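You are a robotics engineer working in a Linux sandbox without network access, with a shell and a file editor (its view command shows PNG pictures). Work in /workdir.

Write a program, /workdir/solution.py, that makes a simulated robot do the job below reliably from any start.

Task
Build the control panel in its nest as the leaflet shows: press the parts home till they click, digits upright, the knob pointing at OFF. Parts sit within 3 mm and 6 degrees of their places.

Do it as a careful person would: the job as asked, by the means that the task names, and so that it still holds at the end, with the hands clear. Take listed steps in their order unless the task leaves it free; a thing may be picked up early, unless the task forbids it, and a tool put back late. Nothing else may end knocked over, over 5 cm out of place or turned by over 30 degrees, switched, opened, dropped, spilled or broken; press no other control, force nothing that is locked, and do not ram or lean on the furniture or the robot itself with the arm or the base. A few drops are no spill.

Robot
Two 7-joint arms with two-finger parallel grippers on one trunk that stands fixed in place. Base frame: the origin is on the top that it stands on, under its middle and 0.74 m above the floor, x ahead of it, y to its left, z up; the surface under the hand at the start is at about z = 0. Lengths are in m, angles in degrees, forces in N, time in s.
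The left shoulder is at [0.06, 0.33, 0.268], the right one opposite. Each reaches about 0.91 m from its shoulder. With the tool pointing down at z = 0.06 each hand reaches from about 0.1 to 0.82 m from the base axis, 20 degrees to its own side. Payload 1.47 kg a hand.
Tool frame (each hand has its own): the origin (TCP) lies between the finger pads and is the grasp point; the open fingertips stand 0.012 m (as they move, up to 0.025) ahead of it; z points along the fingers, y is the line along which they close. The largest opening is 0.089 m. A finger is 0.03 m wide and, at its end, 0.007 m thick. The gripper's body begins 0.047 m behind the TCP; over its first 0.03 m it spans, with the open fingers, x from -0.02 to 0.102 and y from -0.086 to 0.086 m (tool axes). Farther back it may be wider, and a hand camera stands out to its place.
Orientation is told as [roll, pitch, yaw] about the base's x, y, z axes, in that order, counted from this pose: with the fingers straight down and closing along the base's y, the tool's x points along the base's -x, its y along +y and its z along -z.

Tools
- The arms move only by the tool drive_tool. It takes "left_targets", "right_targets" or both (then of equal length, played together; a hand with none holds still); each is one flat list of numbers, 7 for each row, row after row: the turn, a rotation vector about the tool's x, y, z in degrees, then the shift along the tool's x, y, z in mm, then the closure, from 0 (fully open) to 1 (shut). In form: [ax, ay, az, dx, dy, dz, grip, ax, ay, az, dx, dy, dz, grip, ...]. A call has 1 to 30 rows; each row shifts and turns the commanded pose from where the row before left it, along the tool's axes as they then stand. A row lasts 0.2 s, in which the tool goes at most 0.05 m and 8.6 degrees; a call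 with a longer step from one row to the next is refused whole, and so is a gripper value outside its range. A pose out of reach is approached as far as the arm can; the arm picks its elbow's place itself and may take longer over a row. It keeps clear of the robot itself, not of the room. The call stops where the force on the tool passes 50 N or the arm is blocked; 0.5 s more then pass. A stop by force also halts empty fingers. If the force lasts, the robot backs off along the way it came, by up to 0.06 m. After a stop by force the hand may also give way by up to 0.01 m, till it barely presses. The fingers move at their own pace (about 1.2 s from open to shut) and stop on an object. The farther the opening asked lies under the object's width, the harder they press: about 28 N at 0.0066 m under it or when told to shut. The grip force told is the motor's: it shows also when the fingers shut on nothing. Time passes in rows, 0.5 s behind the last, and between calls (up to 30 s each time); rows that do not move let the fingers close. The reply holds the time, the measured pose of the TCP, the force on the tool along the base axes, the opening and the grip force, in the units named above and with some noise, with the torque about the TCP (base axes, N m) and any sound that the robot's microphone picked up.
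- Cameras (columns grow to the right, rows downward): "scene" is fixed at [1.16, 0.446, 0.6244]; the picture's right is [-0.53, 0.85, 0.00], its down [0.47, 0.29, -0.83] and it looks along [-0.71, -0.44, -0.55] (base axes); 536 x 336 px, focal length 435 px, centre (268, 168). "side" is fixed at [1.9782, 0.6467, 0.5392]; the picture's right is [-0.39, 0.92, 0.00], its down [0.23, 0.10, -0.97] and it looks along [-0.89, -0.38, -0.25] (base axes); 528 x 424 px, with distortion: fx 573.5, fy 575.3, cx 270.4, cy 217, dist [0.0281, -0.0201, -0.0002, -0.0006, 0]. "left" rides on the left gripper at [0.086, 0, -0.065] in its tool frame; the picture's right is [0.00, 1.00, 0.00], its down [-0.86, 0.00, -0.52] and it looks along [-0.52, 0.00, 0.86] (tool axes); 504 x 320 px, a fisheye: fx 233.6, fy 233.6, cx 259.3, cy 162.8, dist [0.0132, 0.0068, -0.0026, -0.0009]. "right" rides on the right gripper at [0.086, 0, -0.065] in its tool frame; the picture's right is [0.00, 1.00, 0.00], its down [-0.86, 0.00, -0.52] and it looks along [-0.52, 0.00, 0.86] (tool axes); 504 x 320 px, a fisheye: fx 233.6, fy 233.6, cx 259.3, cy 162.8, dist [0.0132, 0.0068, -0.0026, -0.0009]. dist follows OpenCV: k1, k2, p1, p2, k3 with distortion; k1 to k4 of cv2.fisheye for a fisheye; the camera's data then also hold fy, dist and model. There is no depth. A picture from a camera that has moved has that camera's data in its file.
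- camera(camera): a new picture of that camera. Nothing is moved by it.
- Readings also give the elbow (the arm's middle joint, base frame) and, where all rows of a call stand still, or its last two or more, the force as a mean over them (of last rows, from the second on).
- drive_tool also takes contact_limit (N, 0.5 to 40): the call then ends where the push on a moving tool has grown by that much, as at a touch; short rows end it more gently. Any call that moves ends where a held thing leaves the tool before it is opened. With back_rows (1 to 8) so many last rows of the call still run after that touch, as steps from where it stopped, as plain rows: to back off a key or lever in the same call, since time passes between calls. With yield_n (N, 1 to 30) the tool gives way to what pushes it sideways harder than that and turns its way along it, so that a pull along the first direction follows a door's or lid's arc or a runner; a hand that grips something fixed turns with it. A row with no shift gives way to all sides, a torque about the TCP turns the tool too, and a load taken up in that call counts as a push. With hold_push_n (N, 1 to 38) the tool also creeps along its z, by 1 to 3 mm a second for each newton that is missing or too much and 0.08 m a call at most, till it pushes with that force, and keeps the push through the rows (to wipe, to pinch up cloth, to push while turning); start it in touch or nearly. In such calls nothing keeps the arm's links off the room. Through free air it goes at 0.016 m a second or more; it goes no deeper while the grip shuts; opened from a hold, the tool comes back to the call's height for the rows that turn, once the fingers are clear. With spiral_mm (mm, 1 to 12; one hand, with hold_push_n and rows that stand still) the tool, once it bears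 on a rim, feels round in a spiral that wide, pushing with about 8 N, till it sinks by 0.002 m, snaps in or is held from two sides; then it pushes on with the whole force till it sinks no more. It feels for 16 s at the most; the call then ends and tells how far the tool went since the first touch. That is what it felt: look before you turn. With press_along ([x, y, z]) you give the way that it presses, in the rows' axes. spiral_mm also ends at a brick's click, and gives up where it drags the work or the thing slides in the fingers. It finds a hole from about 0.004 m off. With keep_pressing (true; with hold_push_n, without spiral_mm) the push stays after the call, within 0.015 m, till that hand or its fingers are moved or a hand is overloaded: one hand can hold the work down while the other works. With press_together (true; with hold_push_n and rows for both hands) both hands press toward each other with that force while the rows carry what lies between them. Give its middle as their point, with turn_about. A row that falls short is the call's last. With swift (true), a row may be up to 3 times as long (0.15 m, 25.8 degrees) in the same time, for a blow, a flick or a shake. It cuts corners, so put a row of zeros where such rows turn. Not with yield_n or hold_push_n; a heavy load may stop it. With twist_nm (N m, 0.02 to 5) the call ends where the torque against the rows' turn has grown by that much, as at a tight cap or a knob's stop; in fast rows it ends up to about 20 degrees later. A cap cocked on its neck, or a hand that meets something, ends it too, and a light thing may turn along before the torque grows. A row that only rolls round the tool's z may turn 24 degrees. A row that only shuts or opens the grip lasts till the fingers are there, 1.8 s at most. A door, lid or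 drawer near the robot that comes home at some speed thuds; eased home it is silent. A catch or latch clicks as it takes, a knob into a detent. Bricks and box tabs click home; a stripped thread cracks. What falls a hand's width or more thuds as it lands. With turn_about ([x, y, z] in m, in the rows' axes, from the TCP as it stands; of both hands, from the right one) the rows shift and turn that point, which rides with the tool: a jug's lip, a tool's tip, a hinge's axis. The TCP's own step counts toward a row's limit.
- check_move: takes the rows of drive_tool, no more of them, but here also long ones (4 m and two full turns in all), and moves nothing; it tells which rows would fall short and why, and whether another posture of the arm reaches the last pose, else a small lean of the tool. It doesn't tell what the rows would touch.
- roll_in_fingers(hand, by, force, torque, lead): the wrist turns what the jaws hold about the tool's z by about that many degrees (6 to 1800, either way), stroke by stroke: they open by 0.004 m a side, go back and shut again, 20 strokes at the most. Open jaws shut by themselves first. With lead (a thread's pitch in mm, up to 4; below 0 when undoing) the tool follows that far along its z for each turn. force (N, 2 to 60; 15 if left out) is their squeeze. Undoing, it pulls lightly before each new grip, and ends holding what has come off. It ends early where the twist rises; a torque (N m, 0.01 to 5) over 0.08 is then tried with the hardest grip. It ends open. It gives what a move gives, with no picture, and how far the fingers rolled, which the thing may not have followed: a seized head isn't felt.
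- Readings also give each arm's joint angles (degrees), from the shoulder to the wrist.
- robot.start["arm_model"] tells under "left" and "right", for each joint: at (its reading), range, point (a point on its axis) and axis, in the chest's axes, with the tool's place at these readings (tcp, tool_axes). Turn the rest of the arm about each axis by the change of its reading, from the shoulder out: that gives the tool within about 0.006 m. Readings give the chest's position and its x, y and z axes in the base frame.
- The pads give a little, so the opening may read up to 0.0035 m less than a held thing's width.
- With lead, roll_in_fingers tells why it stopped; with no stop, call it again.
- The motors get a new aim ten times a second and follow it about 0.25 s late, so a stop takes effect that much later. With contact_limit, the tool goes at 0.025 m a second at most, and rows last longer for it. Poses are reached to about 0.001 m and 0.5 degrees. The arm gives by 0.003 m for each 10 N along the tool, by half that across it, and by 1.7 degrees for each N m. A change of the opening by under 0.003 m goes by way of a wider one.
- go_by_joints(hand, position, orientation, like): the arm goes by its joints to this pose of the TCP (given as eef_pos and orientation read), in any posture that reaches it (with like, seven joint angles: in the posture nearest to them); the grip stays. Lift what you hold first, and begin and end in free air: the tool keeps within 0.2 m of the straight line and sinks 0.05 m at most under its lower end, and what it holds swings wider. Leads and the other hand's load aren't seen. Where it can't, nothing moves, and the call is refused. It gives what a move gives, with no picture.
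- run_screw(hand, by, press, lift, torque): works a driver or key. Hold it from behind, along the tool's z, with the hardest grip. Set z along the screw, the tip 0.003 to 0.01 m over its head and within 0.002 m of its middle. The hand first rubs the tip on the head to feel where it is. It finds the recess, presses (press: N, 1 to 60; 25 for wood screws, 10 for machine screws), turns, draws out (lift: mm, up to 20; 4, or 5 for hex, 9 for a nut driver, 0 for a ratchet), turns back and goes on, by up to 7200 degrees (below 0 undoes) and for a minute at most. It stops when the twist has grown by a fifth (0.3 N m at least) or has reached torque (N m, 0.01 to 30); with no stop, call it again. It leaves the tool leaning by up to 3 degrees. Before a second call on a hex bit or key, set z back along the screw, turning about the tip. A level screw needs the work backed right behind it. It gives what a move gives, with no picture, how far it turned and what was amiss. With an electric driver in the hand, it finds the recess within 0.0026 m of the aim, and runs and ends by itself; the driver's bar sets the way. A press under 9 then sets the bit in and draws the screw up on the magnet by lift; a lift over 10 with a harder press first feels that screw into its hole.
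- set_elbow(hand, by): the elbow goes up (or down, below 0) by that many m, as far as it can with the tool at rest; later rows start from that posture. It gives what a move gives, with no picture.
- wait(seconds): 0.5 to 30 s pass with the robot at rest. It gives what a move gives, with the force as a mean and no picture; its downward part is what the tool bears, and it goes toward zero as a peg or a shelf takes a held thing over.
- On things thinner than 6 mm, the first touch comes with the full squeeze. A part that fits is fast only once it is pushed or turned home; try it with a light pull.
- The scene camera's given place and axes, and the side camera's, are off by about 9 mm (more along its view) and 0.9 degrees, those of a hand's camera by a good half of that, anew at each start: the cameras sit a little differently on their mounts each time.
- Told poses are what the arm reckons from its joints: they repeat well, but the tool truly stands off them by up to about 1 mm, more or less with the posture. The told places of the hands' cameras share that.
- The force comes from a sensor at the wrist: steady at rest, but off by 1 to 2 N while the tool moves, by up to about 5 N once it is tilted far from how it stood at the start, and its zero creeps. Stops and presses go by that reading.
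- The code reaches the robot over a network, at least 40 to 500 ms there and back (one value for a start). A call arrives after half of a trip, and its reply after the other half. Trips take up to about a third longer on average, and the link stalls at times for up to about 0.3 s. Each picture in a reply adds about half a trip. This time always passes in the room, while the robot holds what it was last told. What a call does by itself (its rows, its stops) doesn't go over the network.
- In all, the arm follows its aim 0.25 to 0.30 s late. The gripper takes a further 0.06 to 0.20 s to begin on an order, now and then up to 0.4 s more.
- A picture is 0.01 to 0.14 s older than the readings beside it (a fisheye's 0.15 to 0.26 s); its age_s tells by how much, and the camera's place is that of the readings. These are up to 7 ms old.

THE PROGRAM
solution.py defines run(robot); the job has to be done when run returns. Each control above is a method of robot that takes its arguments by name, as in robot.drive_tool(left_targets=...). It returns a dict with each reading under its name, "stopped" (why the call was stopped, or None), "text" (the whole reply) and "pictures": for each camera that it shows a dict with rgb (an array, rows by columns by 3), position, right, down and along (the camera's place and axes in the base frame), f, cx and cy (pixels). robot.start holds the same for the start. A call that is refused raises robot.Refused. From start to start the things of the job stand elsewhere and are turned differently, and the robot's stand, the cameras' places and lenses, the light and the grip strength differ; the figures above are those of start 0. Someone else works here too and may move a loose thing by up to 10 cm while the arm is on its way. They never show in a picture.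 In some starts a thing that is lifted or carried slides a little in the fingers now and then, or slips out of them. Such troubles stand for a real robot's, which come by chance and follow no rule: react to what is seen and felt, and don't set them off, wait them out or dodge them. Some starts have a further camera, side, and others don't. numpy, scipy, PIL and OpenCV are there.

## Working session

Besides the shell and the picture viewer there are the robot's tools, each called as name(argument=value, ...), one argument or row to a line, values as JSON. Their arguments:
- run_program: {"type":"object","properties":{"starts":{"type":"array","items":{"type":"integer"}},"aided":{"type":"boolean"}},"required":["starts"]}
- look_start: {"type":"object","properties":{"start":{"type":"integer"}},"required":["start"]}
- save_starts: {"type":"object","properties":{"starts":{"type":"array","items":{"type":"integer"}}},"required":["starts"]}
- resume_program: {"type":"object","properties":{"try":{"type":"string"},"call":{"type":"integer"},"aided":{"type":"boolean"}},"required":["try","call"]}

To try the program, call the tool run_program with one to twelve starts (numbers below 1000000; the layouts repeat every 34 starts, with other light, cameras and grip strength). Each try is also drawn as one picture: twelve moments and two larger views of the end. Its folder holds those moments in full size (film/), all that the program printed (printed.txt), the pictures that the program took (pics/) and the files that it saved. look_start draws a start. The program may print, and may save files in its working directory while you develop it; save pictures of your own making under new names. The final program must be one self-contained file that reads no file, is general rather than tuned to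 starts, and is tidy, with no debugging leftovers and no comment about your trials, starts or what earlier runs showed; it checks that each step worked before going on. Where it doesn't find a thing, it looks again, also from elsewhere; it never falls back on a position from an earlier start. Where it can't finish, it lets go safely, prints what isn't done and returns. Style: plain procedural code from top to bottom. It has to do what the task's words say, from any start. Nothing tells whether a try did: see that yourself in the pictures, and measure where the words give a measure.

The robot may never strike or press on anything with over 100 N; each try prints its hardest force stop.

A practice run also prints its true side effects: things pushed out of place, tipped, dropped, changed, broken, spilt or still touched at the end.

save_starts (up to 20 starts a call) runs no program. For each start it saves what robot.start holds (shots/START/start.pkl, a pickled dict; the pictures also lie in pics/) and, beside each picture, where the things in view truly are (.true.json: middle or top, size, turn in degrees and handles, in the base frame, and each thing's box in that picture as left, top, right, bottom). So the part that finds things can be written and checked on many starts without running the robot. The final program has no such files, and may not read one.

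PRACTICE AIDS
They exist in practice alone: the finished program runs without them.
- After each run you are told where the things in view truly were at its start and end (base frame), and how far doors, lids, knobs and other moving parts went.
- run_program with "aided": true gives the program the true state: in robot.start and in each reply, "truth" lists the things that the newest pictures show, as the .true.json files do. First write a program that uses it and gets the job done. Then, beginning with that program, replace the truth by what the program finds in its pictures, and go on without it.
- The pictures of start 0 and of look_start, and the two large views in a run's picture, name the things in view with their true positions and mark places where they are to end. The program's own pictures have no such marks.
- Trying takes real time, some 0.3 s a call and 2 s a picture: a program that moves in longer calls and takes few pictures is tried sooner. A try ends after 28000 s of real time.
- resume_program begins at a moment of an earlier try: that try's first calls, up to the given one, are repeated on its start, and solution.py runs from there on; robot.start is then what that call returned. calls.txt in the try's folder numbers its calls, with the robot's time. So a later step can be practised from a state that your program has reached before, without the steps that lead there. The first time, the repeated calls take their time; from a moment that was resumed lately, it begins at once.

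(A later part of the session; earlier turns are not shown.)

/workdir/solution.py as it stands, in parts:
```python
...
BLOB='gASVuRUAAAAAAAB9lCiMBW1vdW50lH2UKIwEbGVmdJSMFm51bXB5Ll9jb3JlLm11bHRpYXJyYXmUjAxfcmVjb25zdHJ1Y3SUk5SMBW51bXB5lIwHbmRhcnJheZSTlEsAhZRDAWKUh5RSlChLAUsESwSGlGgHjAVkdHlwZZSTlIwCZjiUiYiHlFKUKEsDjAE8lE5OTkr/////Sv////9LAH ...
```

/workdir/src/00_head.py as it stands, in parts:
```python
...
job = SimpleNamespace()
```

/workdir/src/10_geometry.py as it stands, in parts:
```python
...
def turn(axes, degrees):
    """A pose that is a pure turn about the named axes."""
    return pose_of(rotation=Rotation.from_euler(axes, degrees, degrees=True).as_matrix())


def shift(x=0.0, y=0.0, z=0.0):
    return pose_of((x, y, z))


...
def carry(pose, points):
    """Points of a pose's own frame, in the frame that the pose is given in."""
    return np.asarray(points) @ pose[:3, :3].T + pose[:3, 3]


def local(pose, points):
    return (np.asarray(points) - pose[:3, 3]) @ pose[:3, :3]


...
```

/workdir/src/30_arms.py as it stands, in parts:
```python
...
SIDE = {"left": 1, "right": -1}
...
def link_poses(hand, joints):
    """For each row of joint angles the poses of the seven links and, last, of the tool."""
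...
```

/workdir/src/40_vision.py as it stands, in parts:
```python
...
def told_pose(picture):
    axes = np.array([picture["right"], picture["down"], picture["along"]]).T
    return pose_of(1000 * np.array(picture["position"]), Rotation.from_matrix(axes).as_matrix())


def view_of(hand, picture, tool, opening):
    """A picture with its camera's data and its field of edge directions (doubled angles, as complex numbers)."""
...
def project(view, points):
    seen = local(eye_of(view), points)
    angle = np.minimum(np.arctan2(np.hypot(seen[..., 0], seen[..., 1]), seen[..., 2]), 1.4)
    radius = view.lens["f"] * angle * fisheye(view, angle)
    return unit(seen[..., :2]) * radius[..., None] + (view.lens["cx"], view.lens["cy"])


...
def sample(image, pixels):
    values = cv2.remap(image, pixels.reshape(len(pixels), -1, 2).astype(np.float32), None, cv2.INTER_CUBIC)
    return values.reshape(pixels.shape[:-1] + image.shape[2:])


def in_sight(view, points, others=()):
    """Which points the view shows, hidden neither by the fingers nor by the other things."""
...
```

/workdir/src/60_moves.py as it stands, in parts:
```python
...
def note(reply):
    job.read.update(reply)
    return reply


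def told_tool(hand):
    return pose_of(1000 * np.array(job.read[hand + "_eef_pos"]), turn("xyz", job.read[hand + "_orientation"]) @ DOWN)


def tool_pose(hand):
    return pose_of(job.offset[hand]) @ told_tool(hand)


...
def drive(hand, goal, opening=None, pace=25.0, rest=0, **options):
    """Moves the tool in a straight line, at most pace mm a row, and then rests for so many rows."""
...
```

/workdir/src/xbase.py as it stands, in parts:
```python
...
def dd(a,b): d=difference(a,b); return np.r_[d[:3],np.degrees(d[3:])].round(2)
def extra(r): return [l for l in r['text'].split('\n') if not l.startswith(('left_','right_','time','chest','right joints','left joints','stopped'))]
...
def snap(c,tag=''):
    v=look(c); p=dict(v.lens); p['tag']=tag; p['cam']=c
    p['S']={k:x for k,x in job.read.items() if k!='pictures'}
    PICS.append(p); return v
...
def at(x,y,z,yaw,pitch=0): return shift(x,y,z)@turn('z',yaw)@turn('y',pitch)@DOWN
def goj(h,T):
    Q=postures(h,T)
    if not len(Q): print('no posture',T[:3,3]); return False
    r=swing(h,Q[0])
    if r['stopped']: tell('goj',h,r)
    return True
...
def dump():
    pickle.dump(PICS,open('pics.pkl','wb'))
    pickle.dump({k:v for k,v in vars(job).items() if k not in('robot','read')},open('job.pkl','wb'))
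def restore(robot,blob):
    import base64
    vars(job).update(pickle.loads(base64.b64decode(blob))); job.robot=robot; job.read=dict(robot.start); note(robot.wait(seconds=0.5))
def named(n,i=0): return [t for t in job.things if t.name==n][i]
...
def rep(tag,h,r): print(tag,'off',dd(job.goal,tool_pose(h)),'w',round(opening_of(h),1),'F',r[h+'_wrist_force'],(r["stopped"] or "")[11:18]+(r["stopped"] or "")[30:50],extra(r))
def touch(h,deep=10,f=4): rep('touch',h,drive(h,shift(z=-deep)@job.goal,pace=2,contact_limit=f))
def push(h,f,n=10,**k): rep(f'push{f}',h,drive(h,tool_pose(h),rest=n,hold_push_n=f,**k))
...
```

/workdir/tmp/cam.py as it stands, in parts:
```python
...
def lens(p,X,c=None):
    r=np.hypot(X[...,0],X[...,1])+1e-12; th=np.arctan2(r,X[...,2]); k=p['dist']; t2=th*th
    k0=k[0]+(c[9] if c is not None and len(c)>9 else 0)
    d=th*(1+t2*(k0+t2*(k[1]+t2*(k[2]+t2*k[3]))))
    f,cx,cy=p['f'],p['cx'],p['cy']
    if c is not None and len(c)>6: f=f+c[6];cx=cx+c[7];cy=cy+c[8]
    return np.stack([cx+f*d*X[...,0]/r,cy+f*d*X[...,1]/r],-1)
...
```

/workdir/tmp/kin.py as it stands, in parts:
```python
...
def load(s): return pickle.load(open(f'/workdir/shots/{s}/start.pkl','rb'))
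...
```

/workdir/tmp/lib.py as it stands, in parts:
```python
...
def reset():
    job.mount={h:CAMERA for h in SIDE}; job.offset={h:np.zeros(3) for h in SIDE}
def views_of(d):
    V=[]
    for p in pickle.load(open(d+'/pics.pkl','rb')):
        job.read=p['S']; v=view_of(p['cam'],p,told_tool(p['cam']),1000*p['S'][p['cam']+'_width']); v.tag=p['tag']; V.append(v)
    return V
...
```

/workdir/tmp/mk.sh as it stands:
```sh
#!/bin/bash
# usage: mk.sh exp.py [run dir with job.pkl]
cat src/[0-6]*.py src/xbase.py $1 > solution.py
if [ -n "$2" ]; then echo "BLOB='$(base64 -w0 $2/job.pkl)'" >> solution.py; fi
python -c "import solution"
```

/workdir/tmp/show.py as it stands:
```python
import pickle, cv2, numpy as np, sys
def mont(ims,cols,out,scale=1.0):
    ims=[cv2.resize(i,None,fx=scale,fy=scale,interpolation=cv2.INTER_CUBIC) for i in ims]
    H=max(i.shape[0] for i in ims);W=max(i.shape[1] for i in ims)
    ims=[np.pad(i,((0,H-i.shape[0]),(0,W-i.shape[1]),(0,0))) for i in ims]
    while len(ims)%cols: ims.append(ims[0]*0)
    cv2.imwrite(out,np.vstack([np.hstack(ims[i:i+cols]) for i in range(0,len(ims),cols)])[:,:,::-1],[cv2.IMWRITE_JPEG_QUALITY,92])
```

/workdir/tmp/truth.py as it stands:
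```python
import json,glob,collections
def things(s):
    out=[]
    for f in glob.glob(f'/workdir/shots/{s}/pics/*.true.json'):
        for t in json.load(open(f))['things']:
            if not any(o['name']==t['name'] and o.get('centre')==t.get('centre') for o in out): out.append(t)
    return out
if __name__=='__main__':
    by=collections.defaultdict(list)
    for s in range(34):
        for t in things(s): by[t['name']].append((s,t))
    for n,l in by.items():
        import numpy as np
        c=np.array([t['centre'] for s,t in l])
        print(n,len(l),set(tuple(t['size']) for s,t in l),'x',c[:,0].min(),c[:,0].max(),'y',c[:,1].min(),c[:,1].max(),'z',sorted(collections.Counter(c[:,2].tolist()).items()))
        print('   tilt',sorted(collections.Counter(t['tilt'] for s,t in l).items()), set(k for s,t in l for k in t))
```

resume_program(
  try="013_start11",
  call=359,
  aided=true,
)

```text
start 11: the program ran to its end; ended at 669 s after 87 calls; force stops 0; side effects: none; picture: runs/014_start11/film.png
truly, at the start (base frame, m): panel housing middle [0.428, 0.125, 0.015], turned 179.0 degrees; circuit board middle [0.6, -0.097, 0.033], turned -179.0 degrees; light ring middle [0.557, 0.278, 0.013], turned -93.0 degrees; relay middle [0.368, 0.195, 0.009], turned -173.0 degrees; relay middle [0.607, 0.042, 0.009], turned 174.0 degrees; display module middle [0.8, 0.03, 0.01], turned -1.0 degrees; buzzer middle [0.634, -0.197, 0.009], turned -73.0 degrees; fascia middle [0.239, -0.124, 0.016], turned 177.0 degrees; red power button middle [0.192, -0.206, 0.009], turned -178.0 degrees; grey option button middle [0.26, 0.263, 0.009], turned 11.0 degrees; grey option button middle [0.411, -0.119, 0.009], turned 77.0 degrees; grey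 option button middle [0.092, -0.032, 0.009], turned 112.0 degrees; grey option button middle [0.431, -0.086, 0.009], turned -110.0 degrees; grey option button middle [0.287, 0.219, 0.009], turned -42.0 degrees; green start button middle [0.129, 0.168, 0.009], turned -85.0 degrees; display window middle [0.202, 0.138, 0.006], turned -170.0 degrees
truly, at the end (base frame, m): panel housing middle [0.419, 0.001, 0.027], turned 180.0 degrees; circuit board middle [0.42, 0.001, 0.04], turned -180.0 degrees; light ring middle [0.491, 0.001, 0.035], turned -93.0 degrees; relay middle [0.3, -0.011, 0.033], turned 180.0 degrees; relay middle [0.538, -0.01, 0.033], turned -180.0 degrees; display module middle [0.38, -0.01, 0.034], turned 179.0 degrees; buzzer middle [0.332, -0.011, 0.033], turned -73.0 degrees; fascia middle [0.419, 0.001, 0.042], turned 180.0 degrees; grey option button middle [0.26, 0.263, 0.009], turned 11.0 degrees; grey option button middle [0.392, 0.017, 0.05], turned 101.0 degrees; grey option button middle [0.431, -0.086, 0.009], turned -110.0 degrees; grey option button middle [0.287, 0.219, 0.009], turned -42.0 degrees; green start button middle [0.129, 0.168, 0.009], turned -85.0 degrees; display window middle [0.379, -0.01, 0.05], turned -180.0 degrees; program knob middle [0.058, -0.201, 0.01], turned 87.0 degrees; board rest middle [0.6, -0.097, 0.006], turned -179.0 degrees
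.9, 29.8]  []
push38 off [ 0.3   1.35 -2.41 -0.6  -0.1  -0.2 ] w 0.0 F [-14.2, -9.5, 37.7]  []
[([0.42, 0.001, 0.044], 180.0, 0)]
[419.18   0.57  37.61] yaw 179.89 tilt 0.33
PICK grey button [-0.47  0.1  -0.   -0.   -0.   -0.  ] [ 410.53 -118.9    -0.  ] yaw -30.00 tilt 0.00
   exact 1 [-0.03 -0.15  0.92  0.04 -0.14 -0.1 ]
shut 585.3 [ 411.  -118.6   34.7] w 14.0 F [-0.7, 0.8, 0.3] M [-0.12, -0.1, 0.01]  []
   inhand grey button [0.26 0.11 0.03 0.01 0.04 0.  ] [ 0.42 -0.16 34.72]
   inhand grey button [ 0.25  0.16  0.02  0.    0.65 -0.  ] [ 0.67 -0.   34.74]
   base fascia [ 0.88 -0.1  -0.14 -0.02  0.09 -0.04]
   exact 2 [-0.63 -0.23  0.07 -0.18 -0.06  0.15]
touch off [-0.53  0.07  0.07 -0.18 -0.06 -0.45] w 14.0 F [-1.1, 1.1, 1.3] row 11 : the force on the t []
push3 off [-0.33  0.07 -0.03 -0.08 -0.06 -0.35] w 14.0 F [-1.5, 1.8, 3.0]  []
push6 off [-0.83  0.77 -1.33 -0.08 -0.06 -0.35] w 14.0 F [-2.6, 1.1, 4.9]  ['heard: snap']
push10 off [-1.33  0.77 -2.53  0.02  0.04 -0.25] w 14.0 F [-4.6, -0.7, 9.1]  ['heard: snap']
open 609.6 [391.4  16.2  74.8] w 19.6 F [-0.7, 0.8, 0.2] M [-0.12, -0.11, 0.01]  []
SEATED grey button [ 1.44  1.03 -3.15 -0.47 -7.07  0.01] [ 25.38 -16.4   39.43] yaw 179.91 tilt 6.76
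[([0.26, 0.263, 0.009], 11.0, 0), ([0.392, 0.016, 0.049], 106.0, 0), ([0.431, -0.086, 0.009], -110.0, 0), ([0.287, 0.219, 0.009], -42.0, 0)]
PICK window [-0.95 -0.25 -0.    0.   -0.    0.1 ] [201.05 137.75   0.5 ] yaw -169.90 tilt 0.00
   exact 2 [ 0.05 -0.4   0.36  0.2   0.04  0.1 ]
shut 635.6 [201.1 137.8  30. ] w 26.0 F [0.3, 0.3, -0.2] M [-0.04, 0.08, -0.02]  []
   inhand window [-0.2   0.09  0.18  0.    0.04  0.57] [-0.13  0.11 29.69]
   inhand window [-0.15 -0.05  0.21  0.01 -0.08  0.29] [-0.28  0.06 29.89]
   base fascia [-1.17 -0.44 -0.34 -0.01 -0.15  0.04]
   exact 2 [-0.15  0.15  0.1  -0.08  0.05 -0.24]
touch off [-0.05  0.35  6.1  -0.08  0.15 -0.34] w 26.0 F [0.5, -0.2, -0.7] row 7 (the force on the too []
push3 off [ 0.25 -0.05 -0.9   0.22 -0.05  0.06] w 26.0 F [0.3, -1.1, 2.4]  ['heard: snap']
push6 off [ 0.25 -0.05 -0.9   0.22 -0.05  0.06] w 26.0 F [-0.5, -1.4, 6.2]  []
push10 off [ 0.35 -0.05 -0.9   0.22 -0.05  0.06] w 26.0 F [-2.4, 0.2, 10.0]  []
push15 off [ 0.35 -0.25 -1.    0.32 -0.15  0.16] w 26.0 F [-3.1, 3.5, 16.2]  []
open 662.7 [379.  -11.1  74.5] w 32.0 F [0.1, -1.5, -0.1] M [-0.05, 0.03, -0.04]  ['heard: pop']
SEATED window [ 0.14  0.09 -1.26  0.55  0.5   0.3 ] [39.91 10.46 44.05] yaw 0.22 tilt 0.76
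[([0.379, -0.01, 0.05], -180.0, 0)]
```

```bash
cd /workdir && head -14 runs/014_start11/printed.txt | cut -c1-200
```

```text
touch off [-0.1   0.05 -1.71 -0.1   0.   -0.2 ] w 0.0 F [-0.7, 0.6, 1.0] row 9 ( the force on the to []
push15 off [ 0.2   0.55 -2.01 -0.3   0.   -0.3 ] w 0.0 F [-6.2, -3.6, 14.8]  []
push20 off [ 0.2   0.75 -2.11 -0.3  -0.1  -0.3 ] w 0.0 F [-6.7, -4.5, 19.8]  []
push25 off [ 0.3   1.05 -2.21 -0.3  -0.1  -0.3 ] w 0.0 F [-9.6, -5.4, 25.5]  []
push30 off [ 0.3   1.25 -2.31 -0.4  -0.1  -0.3 ] w 0.0 F [-11.1, -6.9, 29.8]  []
push38 off [ 0.3   1.35 -2.41 -0.6  -0.1  -0.2 ] w 0.0 F [-14.2, -9.5, 37.7]  []
[([0.42, 0.001, 0.044], 180.0, 0)]
[419.18   0.57  37.61] yaw 179.89 tilt 0.33
PICK grey button [-0.47  0.1  -0.   -0.   -0.   -0.  ] [ 410.53 -118.9    -0.  ] yaw -30.00 tilt 0.00
   exact 1 [-0.03 -0.15  0.92  0.04 -0.14 -0.1 ]
shut 585.3 [ 411.  -118.6   34.7] w 14.0 F [-0.7, 0.8, 0.3] M [-0.12, -0.1, 0.01]  []
   inhand grey button [0.26 0.11 0.03 0.01 0.04 0.  ] [ 0.42 -0.16 34.72]
   inhand grey button [ 0.25  0.16  0.02  0.    0.65 -0.  ] [ 0.67 -0.   34.74]
   base fascia [ 0.88 -0.1  -0.14 -0.02  0.09 -0.04]
```

```bash
cd /workdir && cat >> src/xbase.py <<'EOF'
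def tr(*N): print('      T',[(t['name'][:6],[round(1000*c) for c in t['centre']],t['yaw'],t['tilt'],t['foot_top_z']) for t in job.robot.camera(camera='scene')['truth'] if any(n in t['name'] for n in N) and t['centre'][2]>0.02])
EOF
cat > tmp/e3.py <<'EOF'
def run(robot):
    restore(robot,BLOB)
    try:
        h='right'; B=named('board'); F=named('fascia'); F.pose=shift(420,0,38)@turn('z',180)
        for x,y in ((0,2),(100,5),(-120,8),(0,2)):
            P=carry(F.pose,(x,y,12)); print('AT',x,y)
            T=at(*P[:2],P[2]+25+6,90); goj(h,shift(z=70)@T); drive(h,T,opening=0,pace=10); job.goal=shift(z=-6)@T
            for k in range(7):
                r=note(robot.drive_tool(right_targets=[0,0,0,0,0,4 if k==0 else 1.5,1]+[0,0,0,0,0,0,1]*3)); print('  ',dd(job.goal,tool_pose(h))[2],r['right_mean force'],extra(r))
            tr('fascia','display m','hous'); snap(h,'p')
            drive(h,shift(z=40)@T); tr('fascia','display m')
    finally: dump()
EOF
tmp/mk.sh tmp/e3.py runs/013_start11
```

```text
(no output)
```

resume_program(
  try="013_start11",
  call=359,
  aided=true,
)

```text
start 11: the program ran to its end; ended at 610 s after 57 calls; force stops 0; side effects: none; picture: runs/015_start11/film.png
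truly, at the start (base frame, m): panel housing middle [0.428, 0.125, 0.015], turned 179.0 degrees; circuit board middle [0.6, -0.097, 0.033], turned -179.0 degrees; light ring middle [0.557, 0.278, 0.013], turned -93.0 degrees; relay middle [0.368, 0.195, 0.009], turned -173.0 degrees; relay middle [0.607, 0.042, 0.009], turned 174.0 degrees; display module middle [0.8, 0.03, 0.01], turned -1.0 degrees; buzzer middle [0.634, -0.197, 0.009], turned -73.0 degrees; fascia middle [0.239, -0.124, 0.016], turned 177.0 degrees; red power button middle [0.192, -0.206, 0.009], turned -178.0 degrees; grey option button middle [0.26, 0.263, 0.009], turned 11.0 degrees; grey option button middle [0.411, -0.119, 0.009], turned 77.0 degrees; grey option button middle [0.092, -0.032, 0.009], turned 112.0 degrees; grey option button middle [0.431, -0.086, 0.009], turned -110.0 degrees; grey option button middle [0.287, 0.219, 0.009], turned -42.0 degrees; green start button middle [0.129, 0.168, 0.009], turned -85.0 degrees; display window middle [0.202, 0.138, 0.006], turned -170.0 degrees
truly, at the end (base frame, m): panel housing middle [0.42, 0.0, 0.027], turned 180.0 degrees; circuit board middle [0.42, 0.0, 0.04], turned 180.0 degrees; light ring middle [0.491, 0.001, 0.035], turned -93.0 degrees; display module middle [0.38, -0.011, 0.034], turned 178.0 degrees; fascia middle [0.42, 0.0, 0.044], turned 180.0 degrees; red power button middle [0.192, -0.206, 0.009], turned -178.0 degrees; grey option button middle [0.26, 0.263, 0.009], turned 11.0 degrees; grey option button middle [0.411, -0.119, 0.009], turned 77.0 degrees; grey option button middle [0.092, -0.032, 0.009], turned 112.0 degrees; grey option button middle [0.431, -0.086, 0.009], turned -110.0 degrees; grey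 option button middle [0.287, 0.219, 0.009], turned -42.0 degrees; green start button middle [0.129, 0.168, 0.009], turned -85.0 degrees; display window middle [0.202, 0.138, 0.006], turned -170.0 degrees; program knob middle [0.058, -0.201, 0.01], turned 87.0 degrees; board rest middle [0.6, -0.097, 0.006], turned -179.0 degrees; fascia rest middle [0.239, -0.124, 0.008], turned 177.0 degrees
truly, parts that move: bench meter range knob turns from 0 (shut) to 180 (open) degrees: 0 at the start, 0 to 0 on the way, 0 at the end
AT 0 2
   1.29 [-0.58, 0.72, 0.15] []
   0.39 [-0.49, 0.78, 0.21] []
   -1.61 [-0.6, 0.68, 0.5] []
   -1.71 [-1.19, 0.31, 2.59] []
   -1.81 [-2.65, -0.92, 6.68] []
   -1.91 [-3.46, -1.67, 8.78] []
   -1.91 [-4.28, -2.31, 10.87] []
      T [('panel ', [420, 0, 27], 180.0, 0, [0.012, 0.042]), ('displa', [380, -11, 34], 178.0, 0, [0.024, 0.044]), ('fascia', [420, 0, 43], 180.0, 0, [0.036, 0.05])]
      T [('displa', [380, -11, 34], 178.0, 0, [0.024, 0.044]), ('fascia', [420, 0, 44], 180.0, 0, [0.037, 0.05])]
AT 100 5
   1.99 [-0.63, 0.83, 0.16] []
   0.89 [-0.83, 0.72, 0.12] []
   -0.91 [-0.62, 0.91, 0.16] []
   -2.01 [-0.88, 0.71, 1.9] []
   -2.51 [-1.6, -0.07, 4.84] []
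   -2.51 [-2.64, -1.23, 7.97] []
   -2.51 [-3.43, -2.09, 10.34] []
      T [('panel ', [420, 0, 27], 180.0, 0, [0.012, 0.042]), ('displa', [380, -11, 34], 178.0, 0, [0.024, 0.044]), ('fascia', [420, 0, 44], 180.0, 1, [0.036, 0.052])]
      T [('displa', [380, -11, 34], 178.0, 0, [0.024, 0.044]), ('fascia', [420, 0, 44], 180.0, 0, [0.037, 0.05])]
AT -120 8
   1.49 [-0.7, 0.7, 0.14] []
   -0.11 [-0.68, 0.83, 0.24] []
   -1.21 [-0.75, 0.8, 0.11] []
   -2.61 [-0.84, 0.87, 1.31] []
   -3.01 [-1.54, 0.26, 3.61] []
   -3.01 [-1.02, 0.42, 5.12] []
   -3.01 [-1.77, -0.11, 6.88] []
      T [('panel ', [420, 0, 27], 180.0, 0, [0.012, 0.042]), ('displa', [380, -11, 34], 178.0, 0, [0.024, 0.044]), ('fascia', [420, 0, 43], 180.0, 1, [0.036, 0.051])]
      T [('displa', [380, -11, 34], 178.0, 0, [0.024, 0.044]), ('fascia', [420, 0, 44], 180.0, 0, [0.037, 0.05])]
AT 0 2
   1.49 [-0.79, 0.77, 0.2] []
   0.59 [-0.81, 0.7, 0.18] []
   -1.41 [-0.83, 0.91, 0.07] []
   -1.51 [-0.82, 0.84, 2.27] []
   -1.61 [-2.28, -0.36, 6.71] []
   -1.71 [-2.98, -1.12, 8.79] []
   -1.71 [-4.03, -1.86, 11.01] []
      T [('panel ', [420, 0, 27], 180.0, 0, [0.012, 0.042]), ('displa', [380, -11, 34], 178.0, 0, [0.024, 0.044]), ('fascia', [420, 0, 43], 180.0, 0, [0.036, 0.05])]
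      T [('displa', [380, -11, 34], 178.0, 0, [0.024, 0.044]), ('fascia', [420, 0, 44], 180.0, 0, [0.037, 0.05])]
```

```bash
cd /workdir && head -12 runs/015_start11/printed.txt | cut -c1-250
```

```text
AT 0 2
   1.29 [-0.58, 0.72, 0.15] []
   0.39 [-0.49, 0.78, 0.21] []
   -1.61 [-0.6, 0.68, 0.5] []
   -1.71 [-1.19, 0.31, 2.59] []
   -1.81 [-2.65, -0.92, 6.68] []
   -1.91 [-3.46, -1.67, 8.78] []
   -1.91 [-4.28, -2.31, 10.87] []
      T [('panel ', [420, 0, 27], 180.0, 0, [0.012, 0.042]), ('displa', [380, -11, 34], 178.0, 0, [0.024, 0.044]), ('fascia', [420, 0, 43], 180.0, 0, [0.036, 0.05])]
      T [('displa', [380, -11, 34], 178.0, 0, [0.024, 0.044]), ('fascia', [420, 0, 44], 180.0, 0, [0.037, 0.05])]
AT 100 5
   1.99 [-0.63, 0.83, 0.16] []
```

```bash
cd /workdir && python - <<'EOF'
exec(open('tmp/lib.py').read())
vars(job).update(pickle.load(open('tmp/job.pkl','rb')))
A=views_of('runs/012_start11');B=views_of('runs/013_start11');C=views_of('runs/014_start11')
for V in (A,B,C): print([(i,v.tag) for i,v in enumerate(V)])
def crop(v,P,r=70,sc=3.2):
    u=project(v,np.array(P,float)); im=cv2.getRectSubPix(v.rgb,(2*r,int(1.5*r)),(float(u[0]),float(u[1])))
    return cv2.resize((255*(im/255)**0.7).astype('u1'),None,fx=sc,fy=sc,interpolation=cv2.INTER_CUBIC)
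D=(380,-11,44)
mont([crop(A[8],(480,200,60)),crop(A[10],D),crop(A[-1],D),crop(B[4],D),crop(B[5],D),crop(C[1],D),crop(C[6],(392,16,50)),crop(C[-2],D)],4,'tmp/a.jpg')
EOF
```

```text
[(0, 'pick display'), (1, 'pick display'), (2, 'held display'), (3, 'after'), (4, 'after'), (5, 'pick display'), (6, 'pick display'), (7, 'held display'), (8, 'put display'), (9, 'after'), (10, 'after'), (11, 'pick relay'), (12, 'pick relay'), (13, 'held relay'), (14, 'put relay'), (15, 'after'), (16, 'after'), (17, 'pick buzzer'), (18, 'pick buzzer'), (19, 'held buzzer'), (20, 'put buzzer'), (21, 'after'), (22, 'after')]
[(0, 'pick fascia'), (1, 'pick fascia'), (2, 'held fascia'), (3, 'put fascia'), (4, 'on'), (5, 'after'), (6, 'after'), (7, 'pick red button'), (8, 'pick red button')]
[(0, 'f'), (1, 'f'), (2, 'pick grey button'), (3, 'pick grey button'), (4, 'held grey button'), (5, 'put grey button'), (6, 'after'), (7, 'after'), (8, 'pick window'), (9, 'pick window'), (10, 'held window'), (11, 'put window'), (12, 'after'), (13, 'after')]
```

View /workdir/tmp/a.jpg

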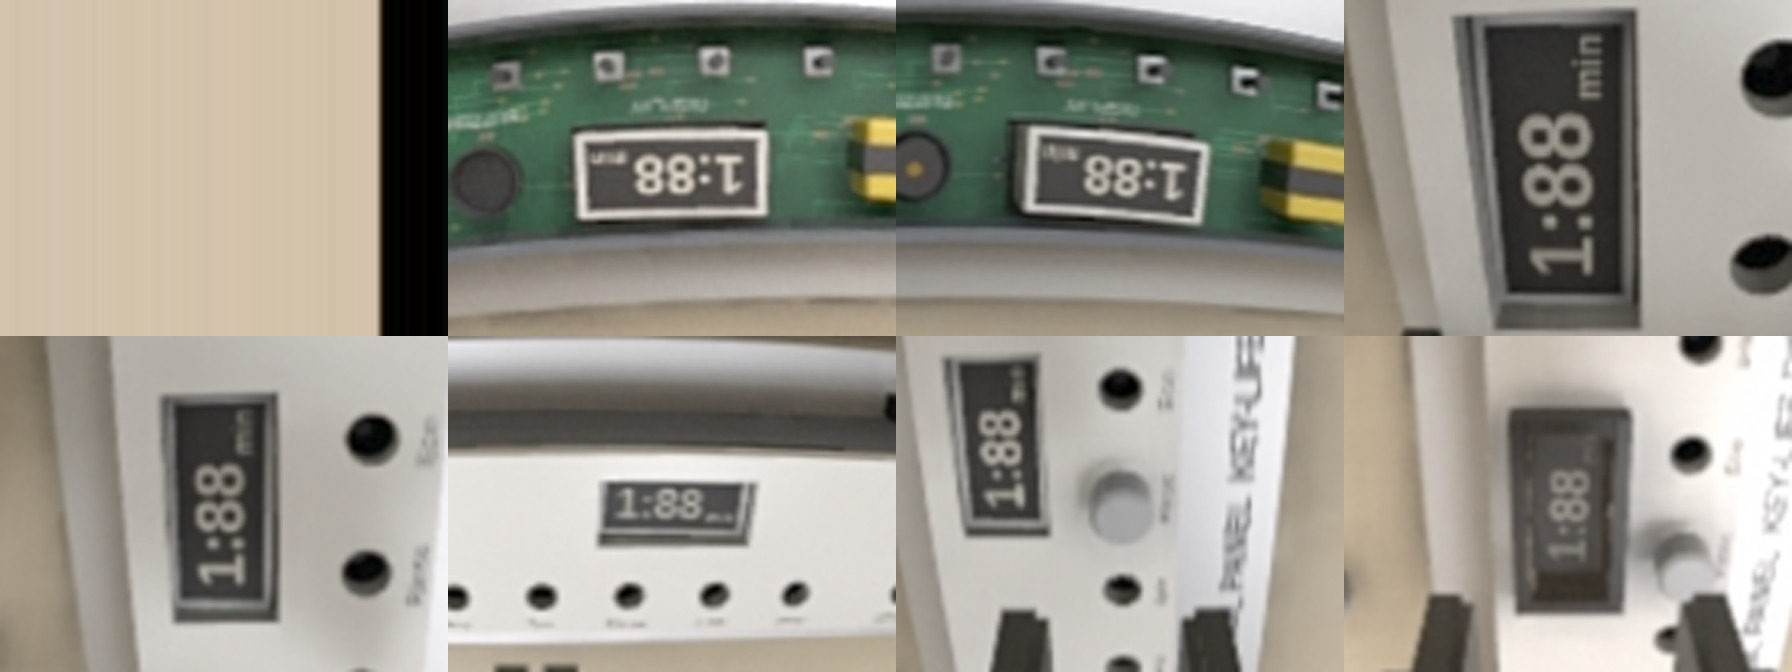

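```bash
cd /workdir && cat > tmp/e3.py <<'EOF'
def run(robot):
    restore(robot,BLOB)
    try:
        h='right'; job.closure[h]=1-50/88.8; job.goal=shift(z=-1.8)@tool_pose(h); tr('fascia','display m')
        r=drive(h,tool_pose(h),rest=5,hold_push_n=12,spiral_mm=2); rep('spiral',h,r); print(r['time'],r['stopped']); tr('fascia','display m')
        drive(h,shift(z=5)@job.goal,rest=2); touch(h,f=2)
        for amp,yaw in ((1,1),(2,2),(3,3)):
            a=np.linspace(0,4*np.pi,25); X=np.c_[0*a,0*a,yaw*np.sin(1.5*a),amp*np.sin(a),amp*np.cos(a),0*a]; X[0]=X[-1]=0
            R=np.c_[np.diff(X,axis=0),np.full(24,job.closure[h])]
            r=note(robot.drive_tool(right_targets=R.ravel().tolist(),hold_push_n=4)); rep('wiggle',h,r); tr('fascia','display m','hous')
        for f in (6,9,12): push(h,f,8)
        tr('fascia','display m')
    finally: dump()
EOF
tmp/mk.sh tmp/e3.py runs/013_start11
```

```text
(no output)
```

resume_program(
  try="013_start11",
  call=348,
  aided=true,
)

```text
start 11: the program ran to its end; ended at 553 s after 16 calls; force stops 0; side effects: cp fascia is still touched; picture: runs/016_start11/film.png
truly, at the start (base frame, m): panel housing middle [0.428, 0.125, 0.015], turned 179.0 degrees; circuit board middle [0.6, -0.097, 0.033], turned -179.0 degrees; light ring middle [0.557, 0.278, 0.013], turned -93.0 degrees; relay middle [0.368, 0.195, 0.009], turned -173.0 degrees; relay middle [0.607, 0.042, 0.009], turned 174.0 degrees; display module middle [0.8, 0.03, 0.01], turned -1.0 degrees; buzzer middle [0.634, -0.197, 0.009], turned -73.0 degrees; fascia middle [0.239, -0.124, 0.016], turned 177.0 degrees; red power button middle [0.192, -0.206, 0.009], turned -178.0 degrees; grey option button middle [0.26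, 0.263, 0.009], turned 11.0 degrees; grey option button middle [0.411, -0.119, 0.009], turned 77.0 degrees; grey option button middle [0.092, -0.032, 0.009], turned 112.0 degrees; grey option button middle [0.431, -0.086, 0.009], turned -110.0 degrees; grey option button middle [0.287, 0.219, 0.009], turned -42.0 degrees; green start button middle [0.129, 0.168, 0.009], turned -85.0 degrees; display window middle [0.202, 0.138, 0.006], turned -170.0 degrees
truly, at the end (base frame, m): panel housing middle [0.419, 0.0, 0.027], turned 180.0 degrees; circuit board middle [0.42, 0.0, 0.039], turned 180.0 degrees; light ring middle [0.491, 0.0, 0.035], turned -93.0 degrees; relay middle [0.3, -0.011, 0.033], turned 180.0 degrees; relay middle [0.538, -0.011, 0.033], turned 180.0 degrees; display module middle [0.38, -0.011, 0.034], turned 179.0 degrees; buzzer middle [0.332, -0.011, 0.033], turned -73.0 degrees; fascia middle [0.419, 0.0, 0.042], turned 180.0 degrees; red power button middle [0.192, -0.206, 0.009], turned -178.0 degrees; grey option button middle [0.26, 0.263, 0.009], turned 11.0 degrees; grey option button middle [0.411, -0.119, 0.009], turned 77.0 degrees; grey option button middle [0.431, -0.086, 0.009], turned -110.0 degrees; grey option button middle [0.287, 0.219, 0.009], turned -42.0 degrees; green start button middle [0.129, 0.168, 0.009], turned -85.0 degrees; display window middle [0.202, 0.138, 0.006], turned -170.0 degrees; program knob middle [0.058, -0.201, 0.01], turned 87.0 degrees
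      T [('displa', [380, -12, 34], 179.0, 0, [0.024, 0.044]), ('fascia', [420, -1, 44], -180.0, 0, [0.037, 0.05])]
spiral off [-0.1  0.3 -0.1  0.3 -0.1  0. ] w 58.0 F [0.0, 1.1, 0.0] row 6 ( it sank and bears a ['the right tool went since the first touch: [-0.0001, 0.0001, -0.0014]', 'heard: snap']
525.7 stopped in row 6 (right hand): it sank and bears again, or is held from two sides; the commanded pose is now the measured one
      T [('displa', [380, -12, 34], 179.0, 0, [0.024, 0.044]), ('fascia', [420, -1, 42], 180.0, 0, [0.036, 0.048])]
touch off [ 0.   0.4  2.2  0.1 -0.2  0. ] w 58.0 F [-0.6, 2.3, -4.1] row 3 ( the force on the to []
wiggle off [-0.1  0.3  0.2  0.1 -0.2  0. ] w 58.0 F [-1.4, 0.6, 3.0]  []
      T [('panel ', [420, -1, 27], 180.0, 0, [0.012, 0.042]), ('displa', [380, -12, 34], 179.0, 0, [0.024, 0.044]), ('fascia', [420, -1, 42], 180.0, 0, [0.036, 0.048])]
wiggle off [ 0.   0.2  0.   0.3 -0.1  0.2] w 58.0 F [1.1, 1.6, 0.3]  []
      T [('panel ', [419, -1, 27], 180.0, 0, [0.012, 0.042]), ('displa', [379, -12, 34], 179.0, 0, [0.024, 0.044]), ('fascia', [419, -1, 42], 180.0, 0, [0.036, 0.048])]
wiggle off [-0.2  0.6 -0.9  0.2 -0.2  0.6] w 58.4 F [0.1, 2.3, -0.3]  []
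      T [('panel ', [419, 0, 27], 180.0, 0, [0.012, 0.042]), ('displa', [379, -11, 34], 179.0, 0, [0.024, 0.044]), ('fascia', [419, 0, 42], 180.0, 0, [0.036, 0.048])]
push6 off [ 0.   0.6 -0.9  0.2 -0.2  0.4] w 58.0 F [-3.5, 1.1, 6.4]  []
push9 off [ 0.3  0.7 -0.9  0.2 -0.2  0.4] w 58.0 F [-4.4, 0.6, 8.4]  []
push12 off [ 0.6  0.6 -0.7  0.2 -0.2  0.3] w 58.0 F [-4.1, 0.3, 11.6]  []
      T [('displa', [380, -11, 34], 179.0, 0, [0.024, 0.044]), ('fascia', [419, 0, 42], 180.0, 0, [0.036, 0.048])]
```

```bash
cd /workdir
cat > tmp/t.py <<'EOF'
exec(open('tmp/lib.py').read())
BALLS=[(0,0,0,-60,52),(0,0,0,0,54),(0,0,45,0,54),(1,0,75,0,54),(1,0,72,60,48),(1,0,45,125,50),(1,0,10,180,48),(1,0,0,235,46),(2,25,0,-25,48),
(3,0,0,0,48),(3,0,-65,0,52),(3,-35,-62,45,44),(3,-62,-40,105,44),(3,-77,-8,165,42),(4,0,-5,-120,42),(4,0,-40,-65,42),(4,0,-48,0,44),(5,0,15,0,44),(5,-76,0,0,48),(5,-76,0,55,46),(6,0,0,15,50)]
ims=[]
for s,c in ((0,'side'),(21,'side'),(26,'side'),(16,'side'),(3,'scene'),(4,'scene')):
    S=pickle.load(open(f'shots/{s}/start.pkl','rb')); p=S['pictures'][c]; im=cv2.resize(p['rgb'],None,fx=1.2,fy=1.2); E=told_pose(p)
    M=np.zeros(im.shape[:2],'u1')
    for h in SIDE:
        L=link_poses(h,np.array(S[h+'_joint angles']))[0]
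        for i,x,y,z,r in BALLS:
            X=local(E,carry(L[i],(x,y,z)))
            if X[2]>100: cv2.circle(M,(int(1.2*(p['cx']+p['f']*X[0]/X[2])),int(1.2*(p['cy']+p['f']*X[1]/X[2]))),int(1.2*p['f']*r/X[2]),255,-1)
    im[cv2.Canny(M,50,100)>0]=(255,0,0); ims.append(im)
mont(ims,3,'tmp/a.jpg')
EOF
python tmp/t.py
```

```text
(no output)
```

View /workdir/tmp/a.jpg

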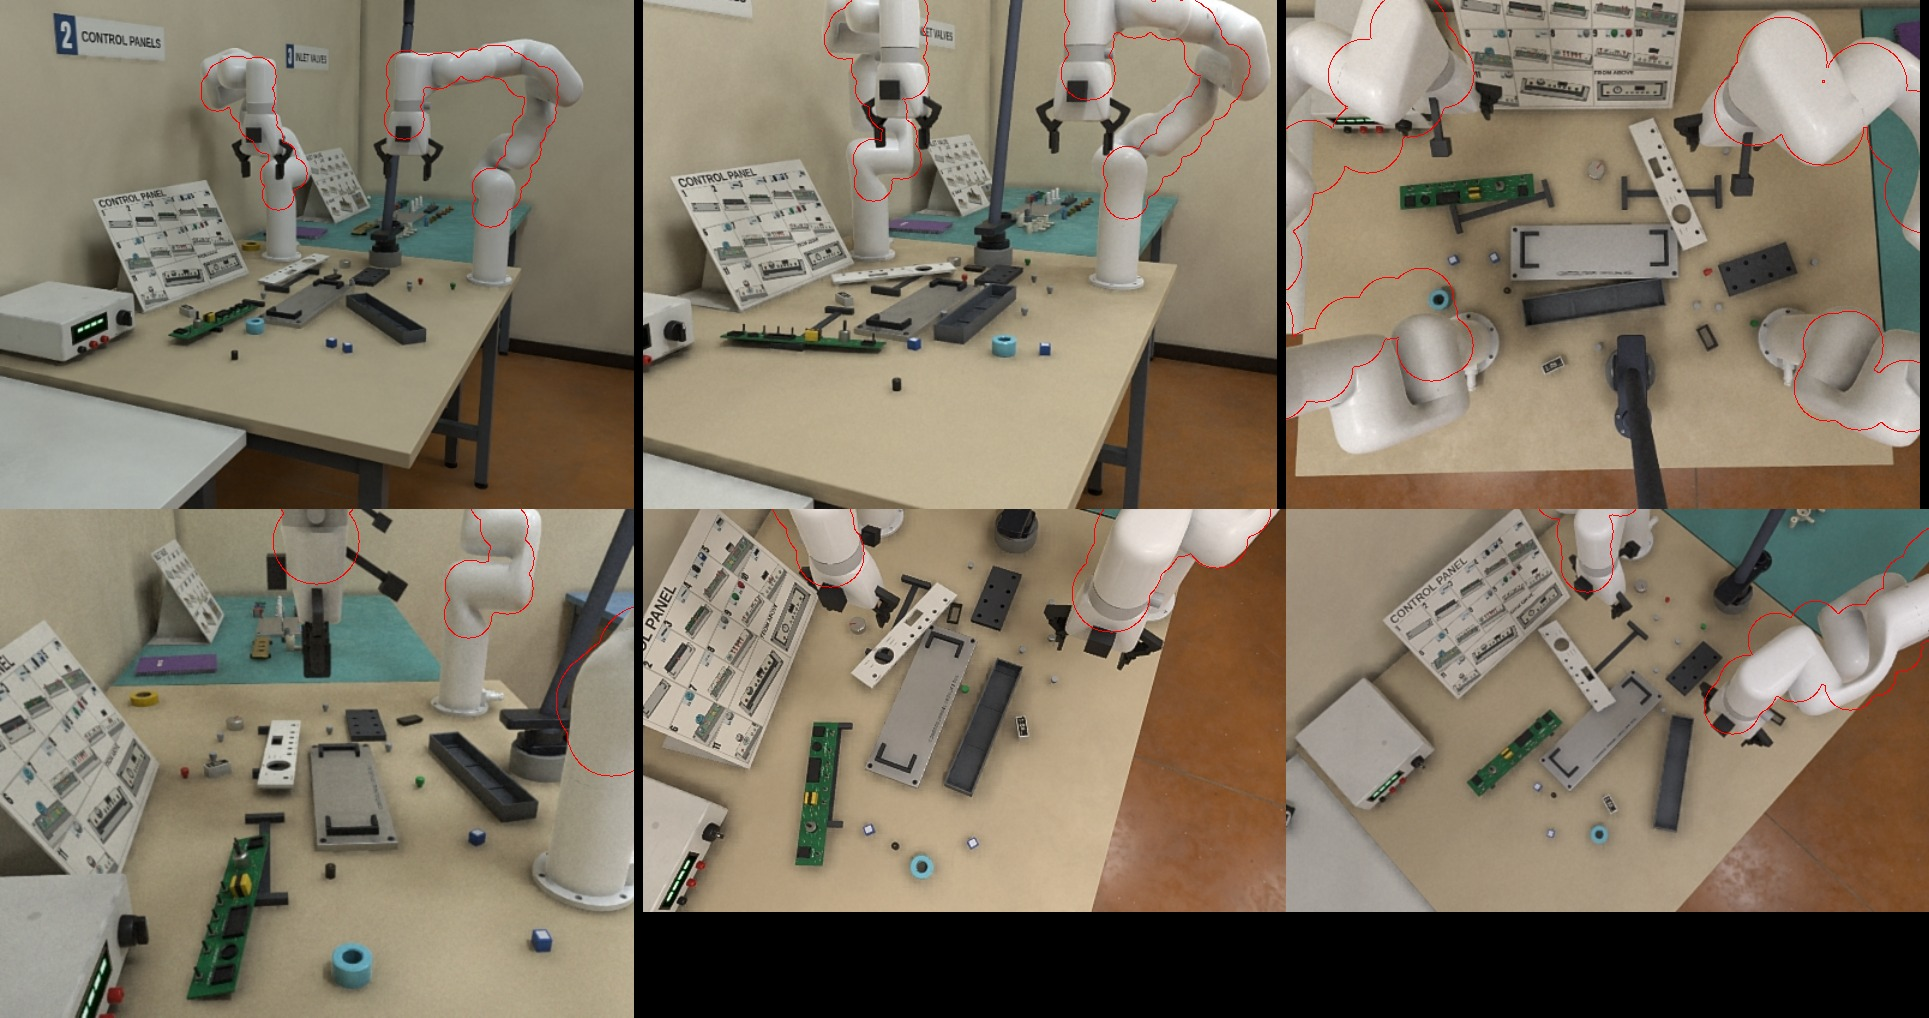

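```bash
cd /workdir && cat > tmp/t.py <<'EOF'
exec(open('tmp/lib.py').read())
def tabcol(v):
    G=np.mgrid[100:800:10,-280:300:10,0:1].reshape(3,-1).T.astype(float); G=G[in_sight(v,G)]
    c=sample(v.rgb,project(v,G)); return np.median(c,0)
for d in ('runs/007_start10','runs/007_start26'):
    reset()
    for h in SIDE: print(d,h,[(int(c[1]),round(c[0]/c[1],2),round(c[2]/c[1],2)) for c in (tabcol(v).tolist() for v in views_of(d) if v.hand==h)])
ims=[]
for s in range(34):
    S=job.read=pickle.load(open(f'shots/{s}/start.pkl','rb'))
    V=[view_of(h,S['pictures'][h],told_tool(h),88.8) for h in SIDE]
    print(s,[(int(c[1]),round(c[0]/c[1],2),round(c[2]/c[1],2)) for c in (tabcol(v).tolist() for v in V)],end='; ')
    ims+=[v.lens['rgb'] for v in V]
mont(ims[::2][:15]+ims[1::2][15:30],6,'tmp/a.jpg',0.6)
EOF
python tmp/t.py
```

```text
runs/007_start10 left [(142, 1.02, 0.89), (134, 1.04, 0.85), (148, 1.03, 0.85), (143, 1.03, 0.86), (159, 1.02, 0.87), (156, 1.03, 0.86), (169, 1.02, 0.9), (151, 1.03, 0.85), (150, 1.04, 0.84)]
runs/007_start10 right [(146, 1.04, 0.88), (134, 1.05, 0.86), (136, 1.05, 0.87), (128, 1.05, 0.87), (147, 1.04, 0.88), (153, 1.05, 0.87), (129, 1.04, 0.87), (139, 1.04, 0.87), (125, 1.05, 0.86)]
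runs/007_start26 left [(136, 1.1, 0.8), (150, 1.09, 0.82), (136, 1.09, 0.79), (141, 1.08, 0.81), (142, 1.09, 0.8), (148, 1.08, 0.81), (129, 1.09, 0.8)]
runs/007_start26 right [(139, 1.13, 0.79), (130, 1.14, 0.77), (137, 1.14, 0.79), (123, 1.12, 0.79), (130, 1.13, 0.79), (135, 1.11, 0.81), (133, 1.14, 0.78)]
0 [(150, 1.05, 0.87), (137, 1.08, 0.88)]; 1 [(159, 1.08, 0.87), (151, 1.05, 0.87)]; 2 [(153, 1.11, 0.85), (159, 1.09, 0.82)]; 3 [(145, 1.06, 0.87), (172, 1.03, 0.87)]; 4 [(137, 1.09, 0.84), (148, 1.13, 0.8)]; 5 [(120, 1.06, 0.85), (142, 1.07, 0.82)]; 6 [(144, 1.16, 0.81), (154, 1.1, 0.82)]; 7 [(123, 1.04, 0.87), (157, 1.06, 0.83)]; 8 [(149, 1.08, 0.85), (150, 1.07, 0.84)]; 9 [(157, 1.06, 0.86), (142, 1.07, 0.84)]; 10 [(153, 1.02, 0.88), (139, 1.04, 0.89)]; 11 [(155, 1.12, 0.85), (143, 1.11, 0.83)]; 12 [(142, 1.04, 0.86), (157, 1.06, 0.85)]; 13 [(139, 1.03, 0.86), (150, 1.07, 0.84)]; 14 [(124, 1.13, 0.84), (163, 1.04, 0.84)]; 15 [(169, 1.05, 0.84), (157, 1.05, 0.84)]; 16 [(145, 1.04, 0.84), (149, 1.11, 0.78)]; 17 [(146, 1.07, 0.86), (155, 1.02, 0.88)]; 18 [(158, 1.02, 0.89), (162, 1.04, 0.87)]; 19 [(138, 1.04, 0.89), (155, 1.06, 0.84)]; 20 [(145, 1.04, 0.86), (137, 1.07, 0.87)]; 21 [(143, 1.05, 0.86), (148, 1.05, 0.84)]; 22 [(144, 1.06, 0.88), (125, 1.09, 0.83)]; 23 [(163, 1.06, 0.85), (164, 1.09, 0.82)]; 24 [(145, 1.07, 0.84), (147, 1.03, 0.85)]; 25 [(114, 1.05, 0.86), (140, 1.09, 0.84)]; 26 [(147, 1.09, 0.81), (136, 1.13, 0.79)]; 27 [(128, 1.05, 0.86), (136, 1.15, 0.82)]; 28 [(157, 1.1, 0.83), (163, 1.09, 0.83)]; 29 [(134, 1.12, 0.85), (183, 1.01, 0.88)]; 30 [(133, 1.06, 0.86), (139, 1.12, 0.84)]; 31 [(139, 1.08, 0.84), (150, 1.11, 0.8)]; 32 [(149, 1.06, 0.87), (139, 1.02, 0.86)]; 33 [(142, 1.07, 0.84), (153, 1.06, 0.83)]; 
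```

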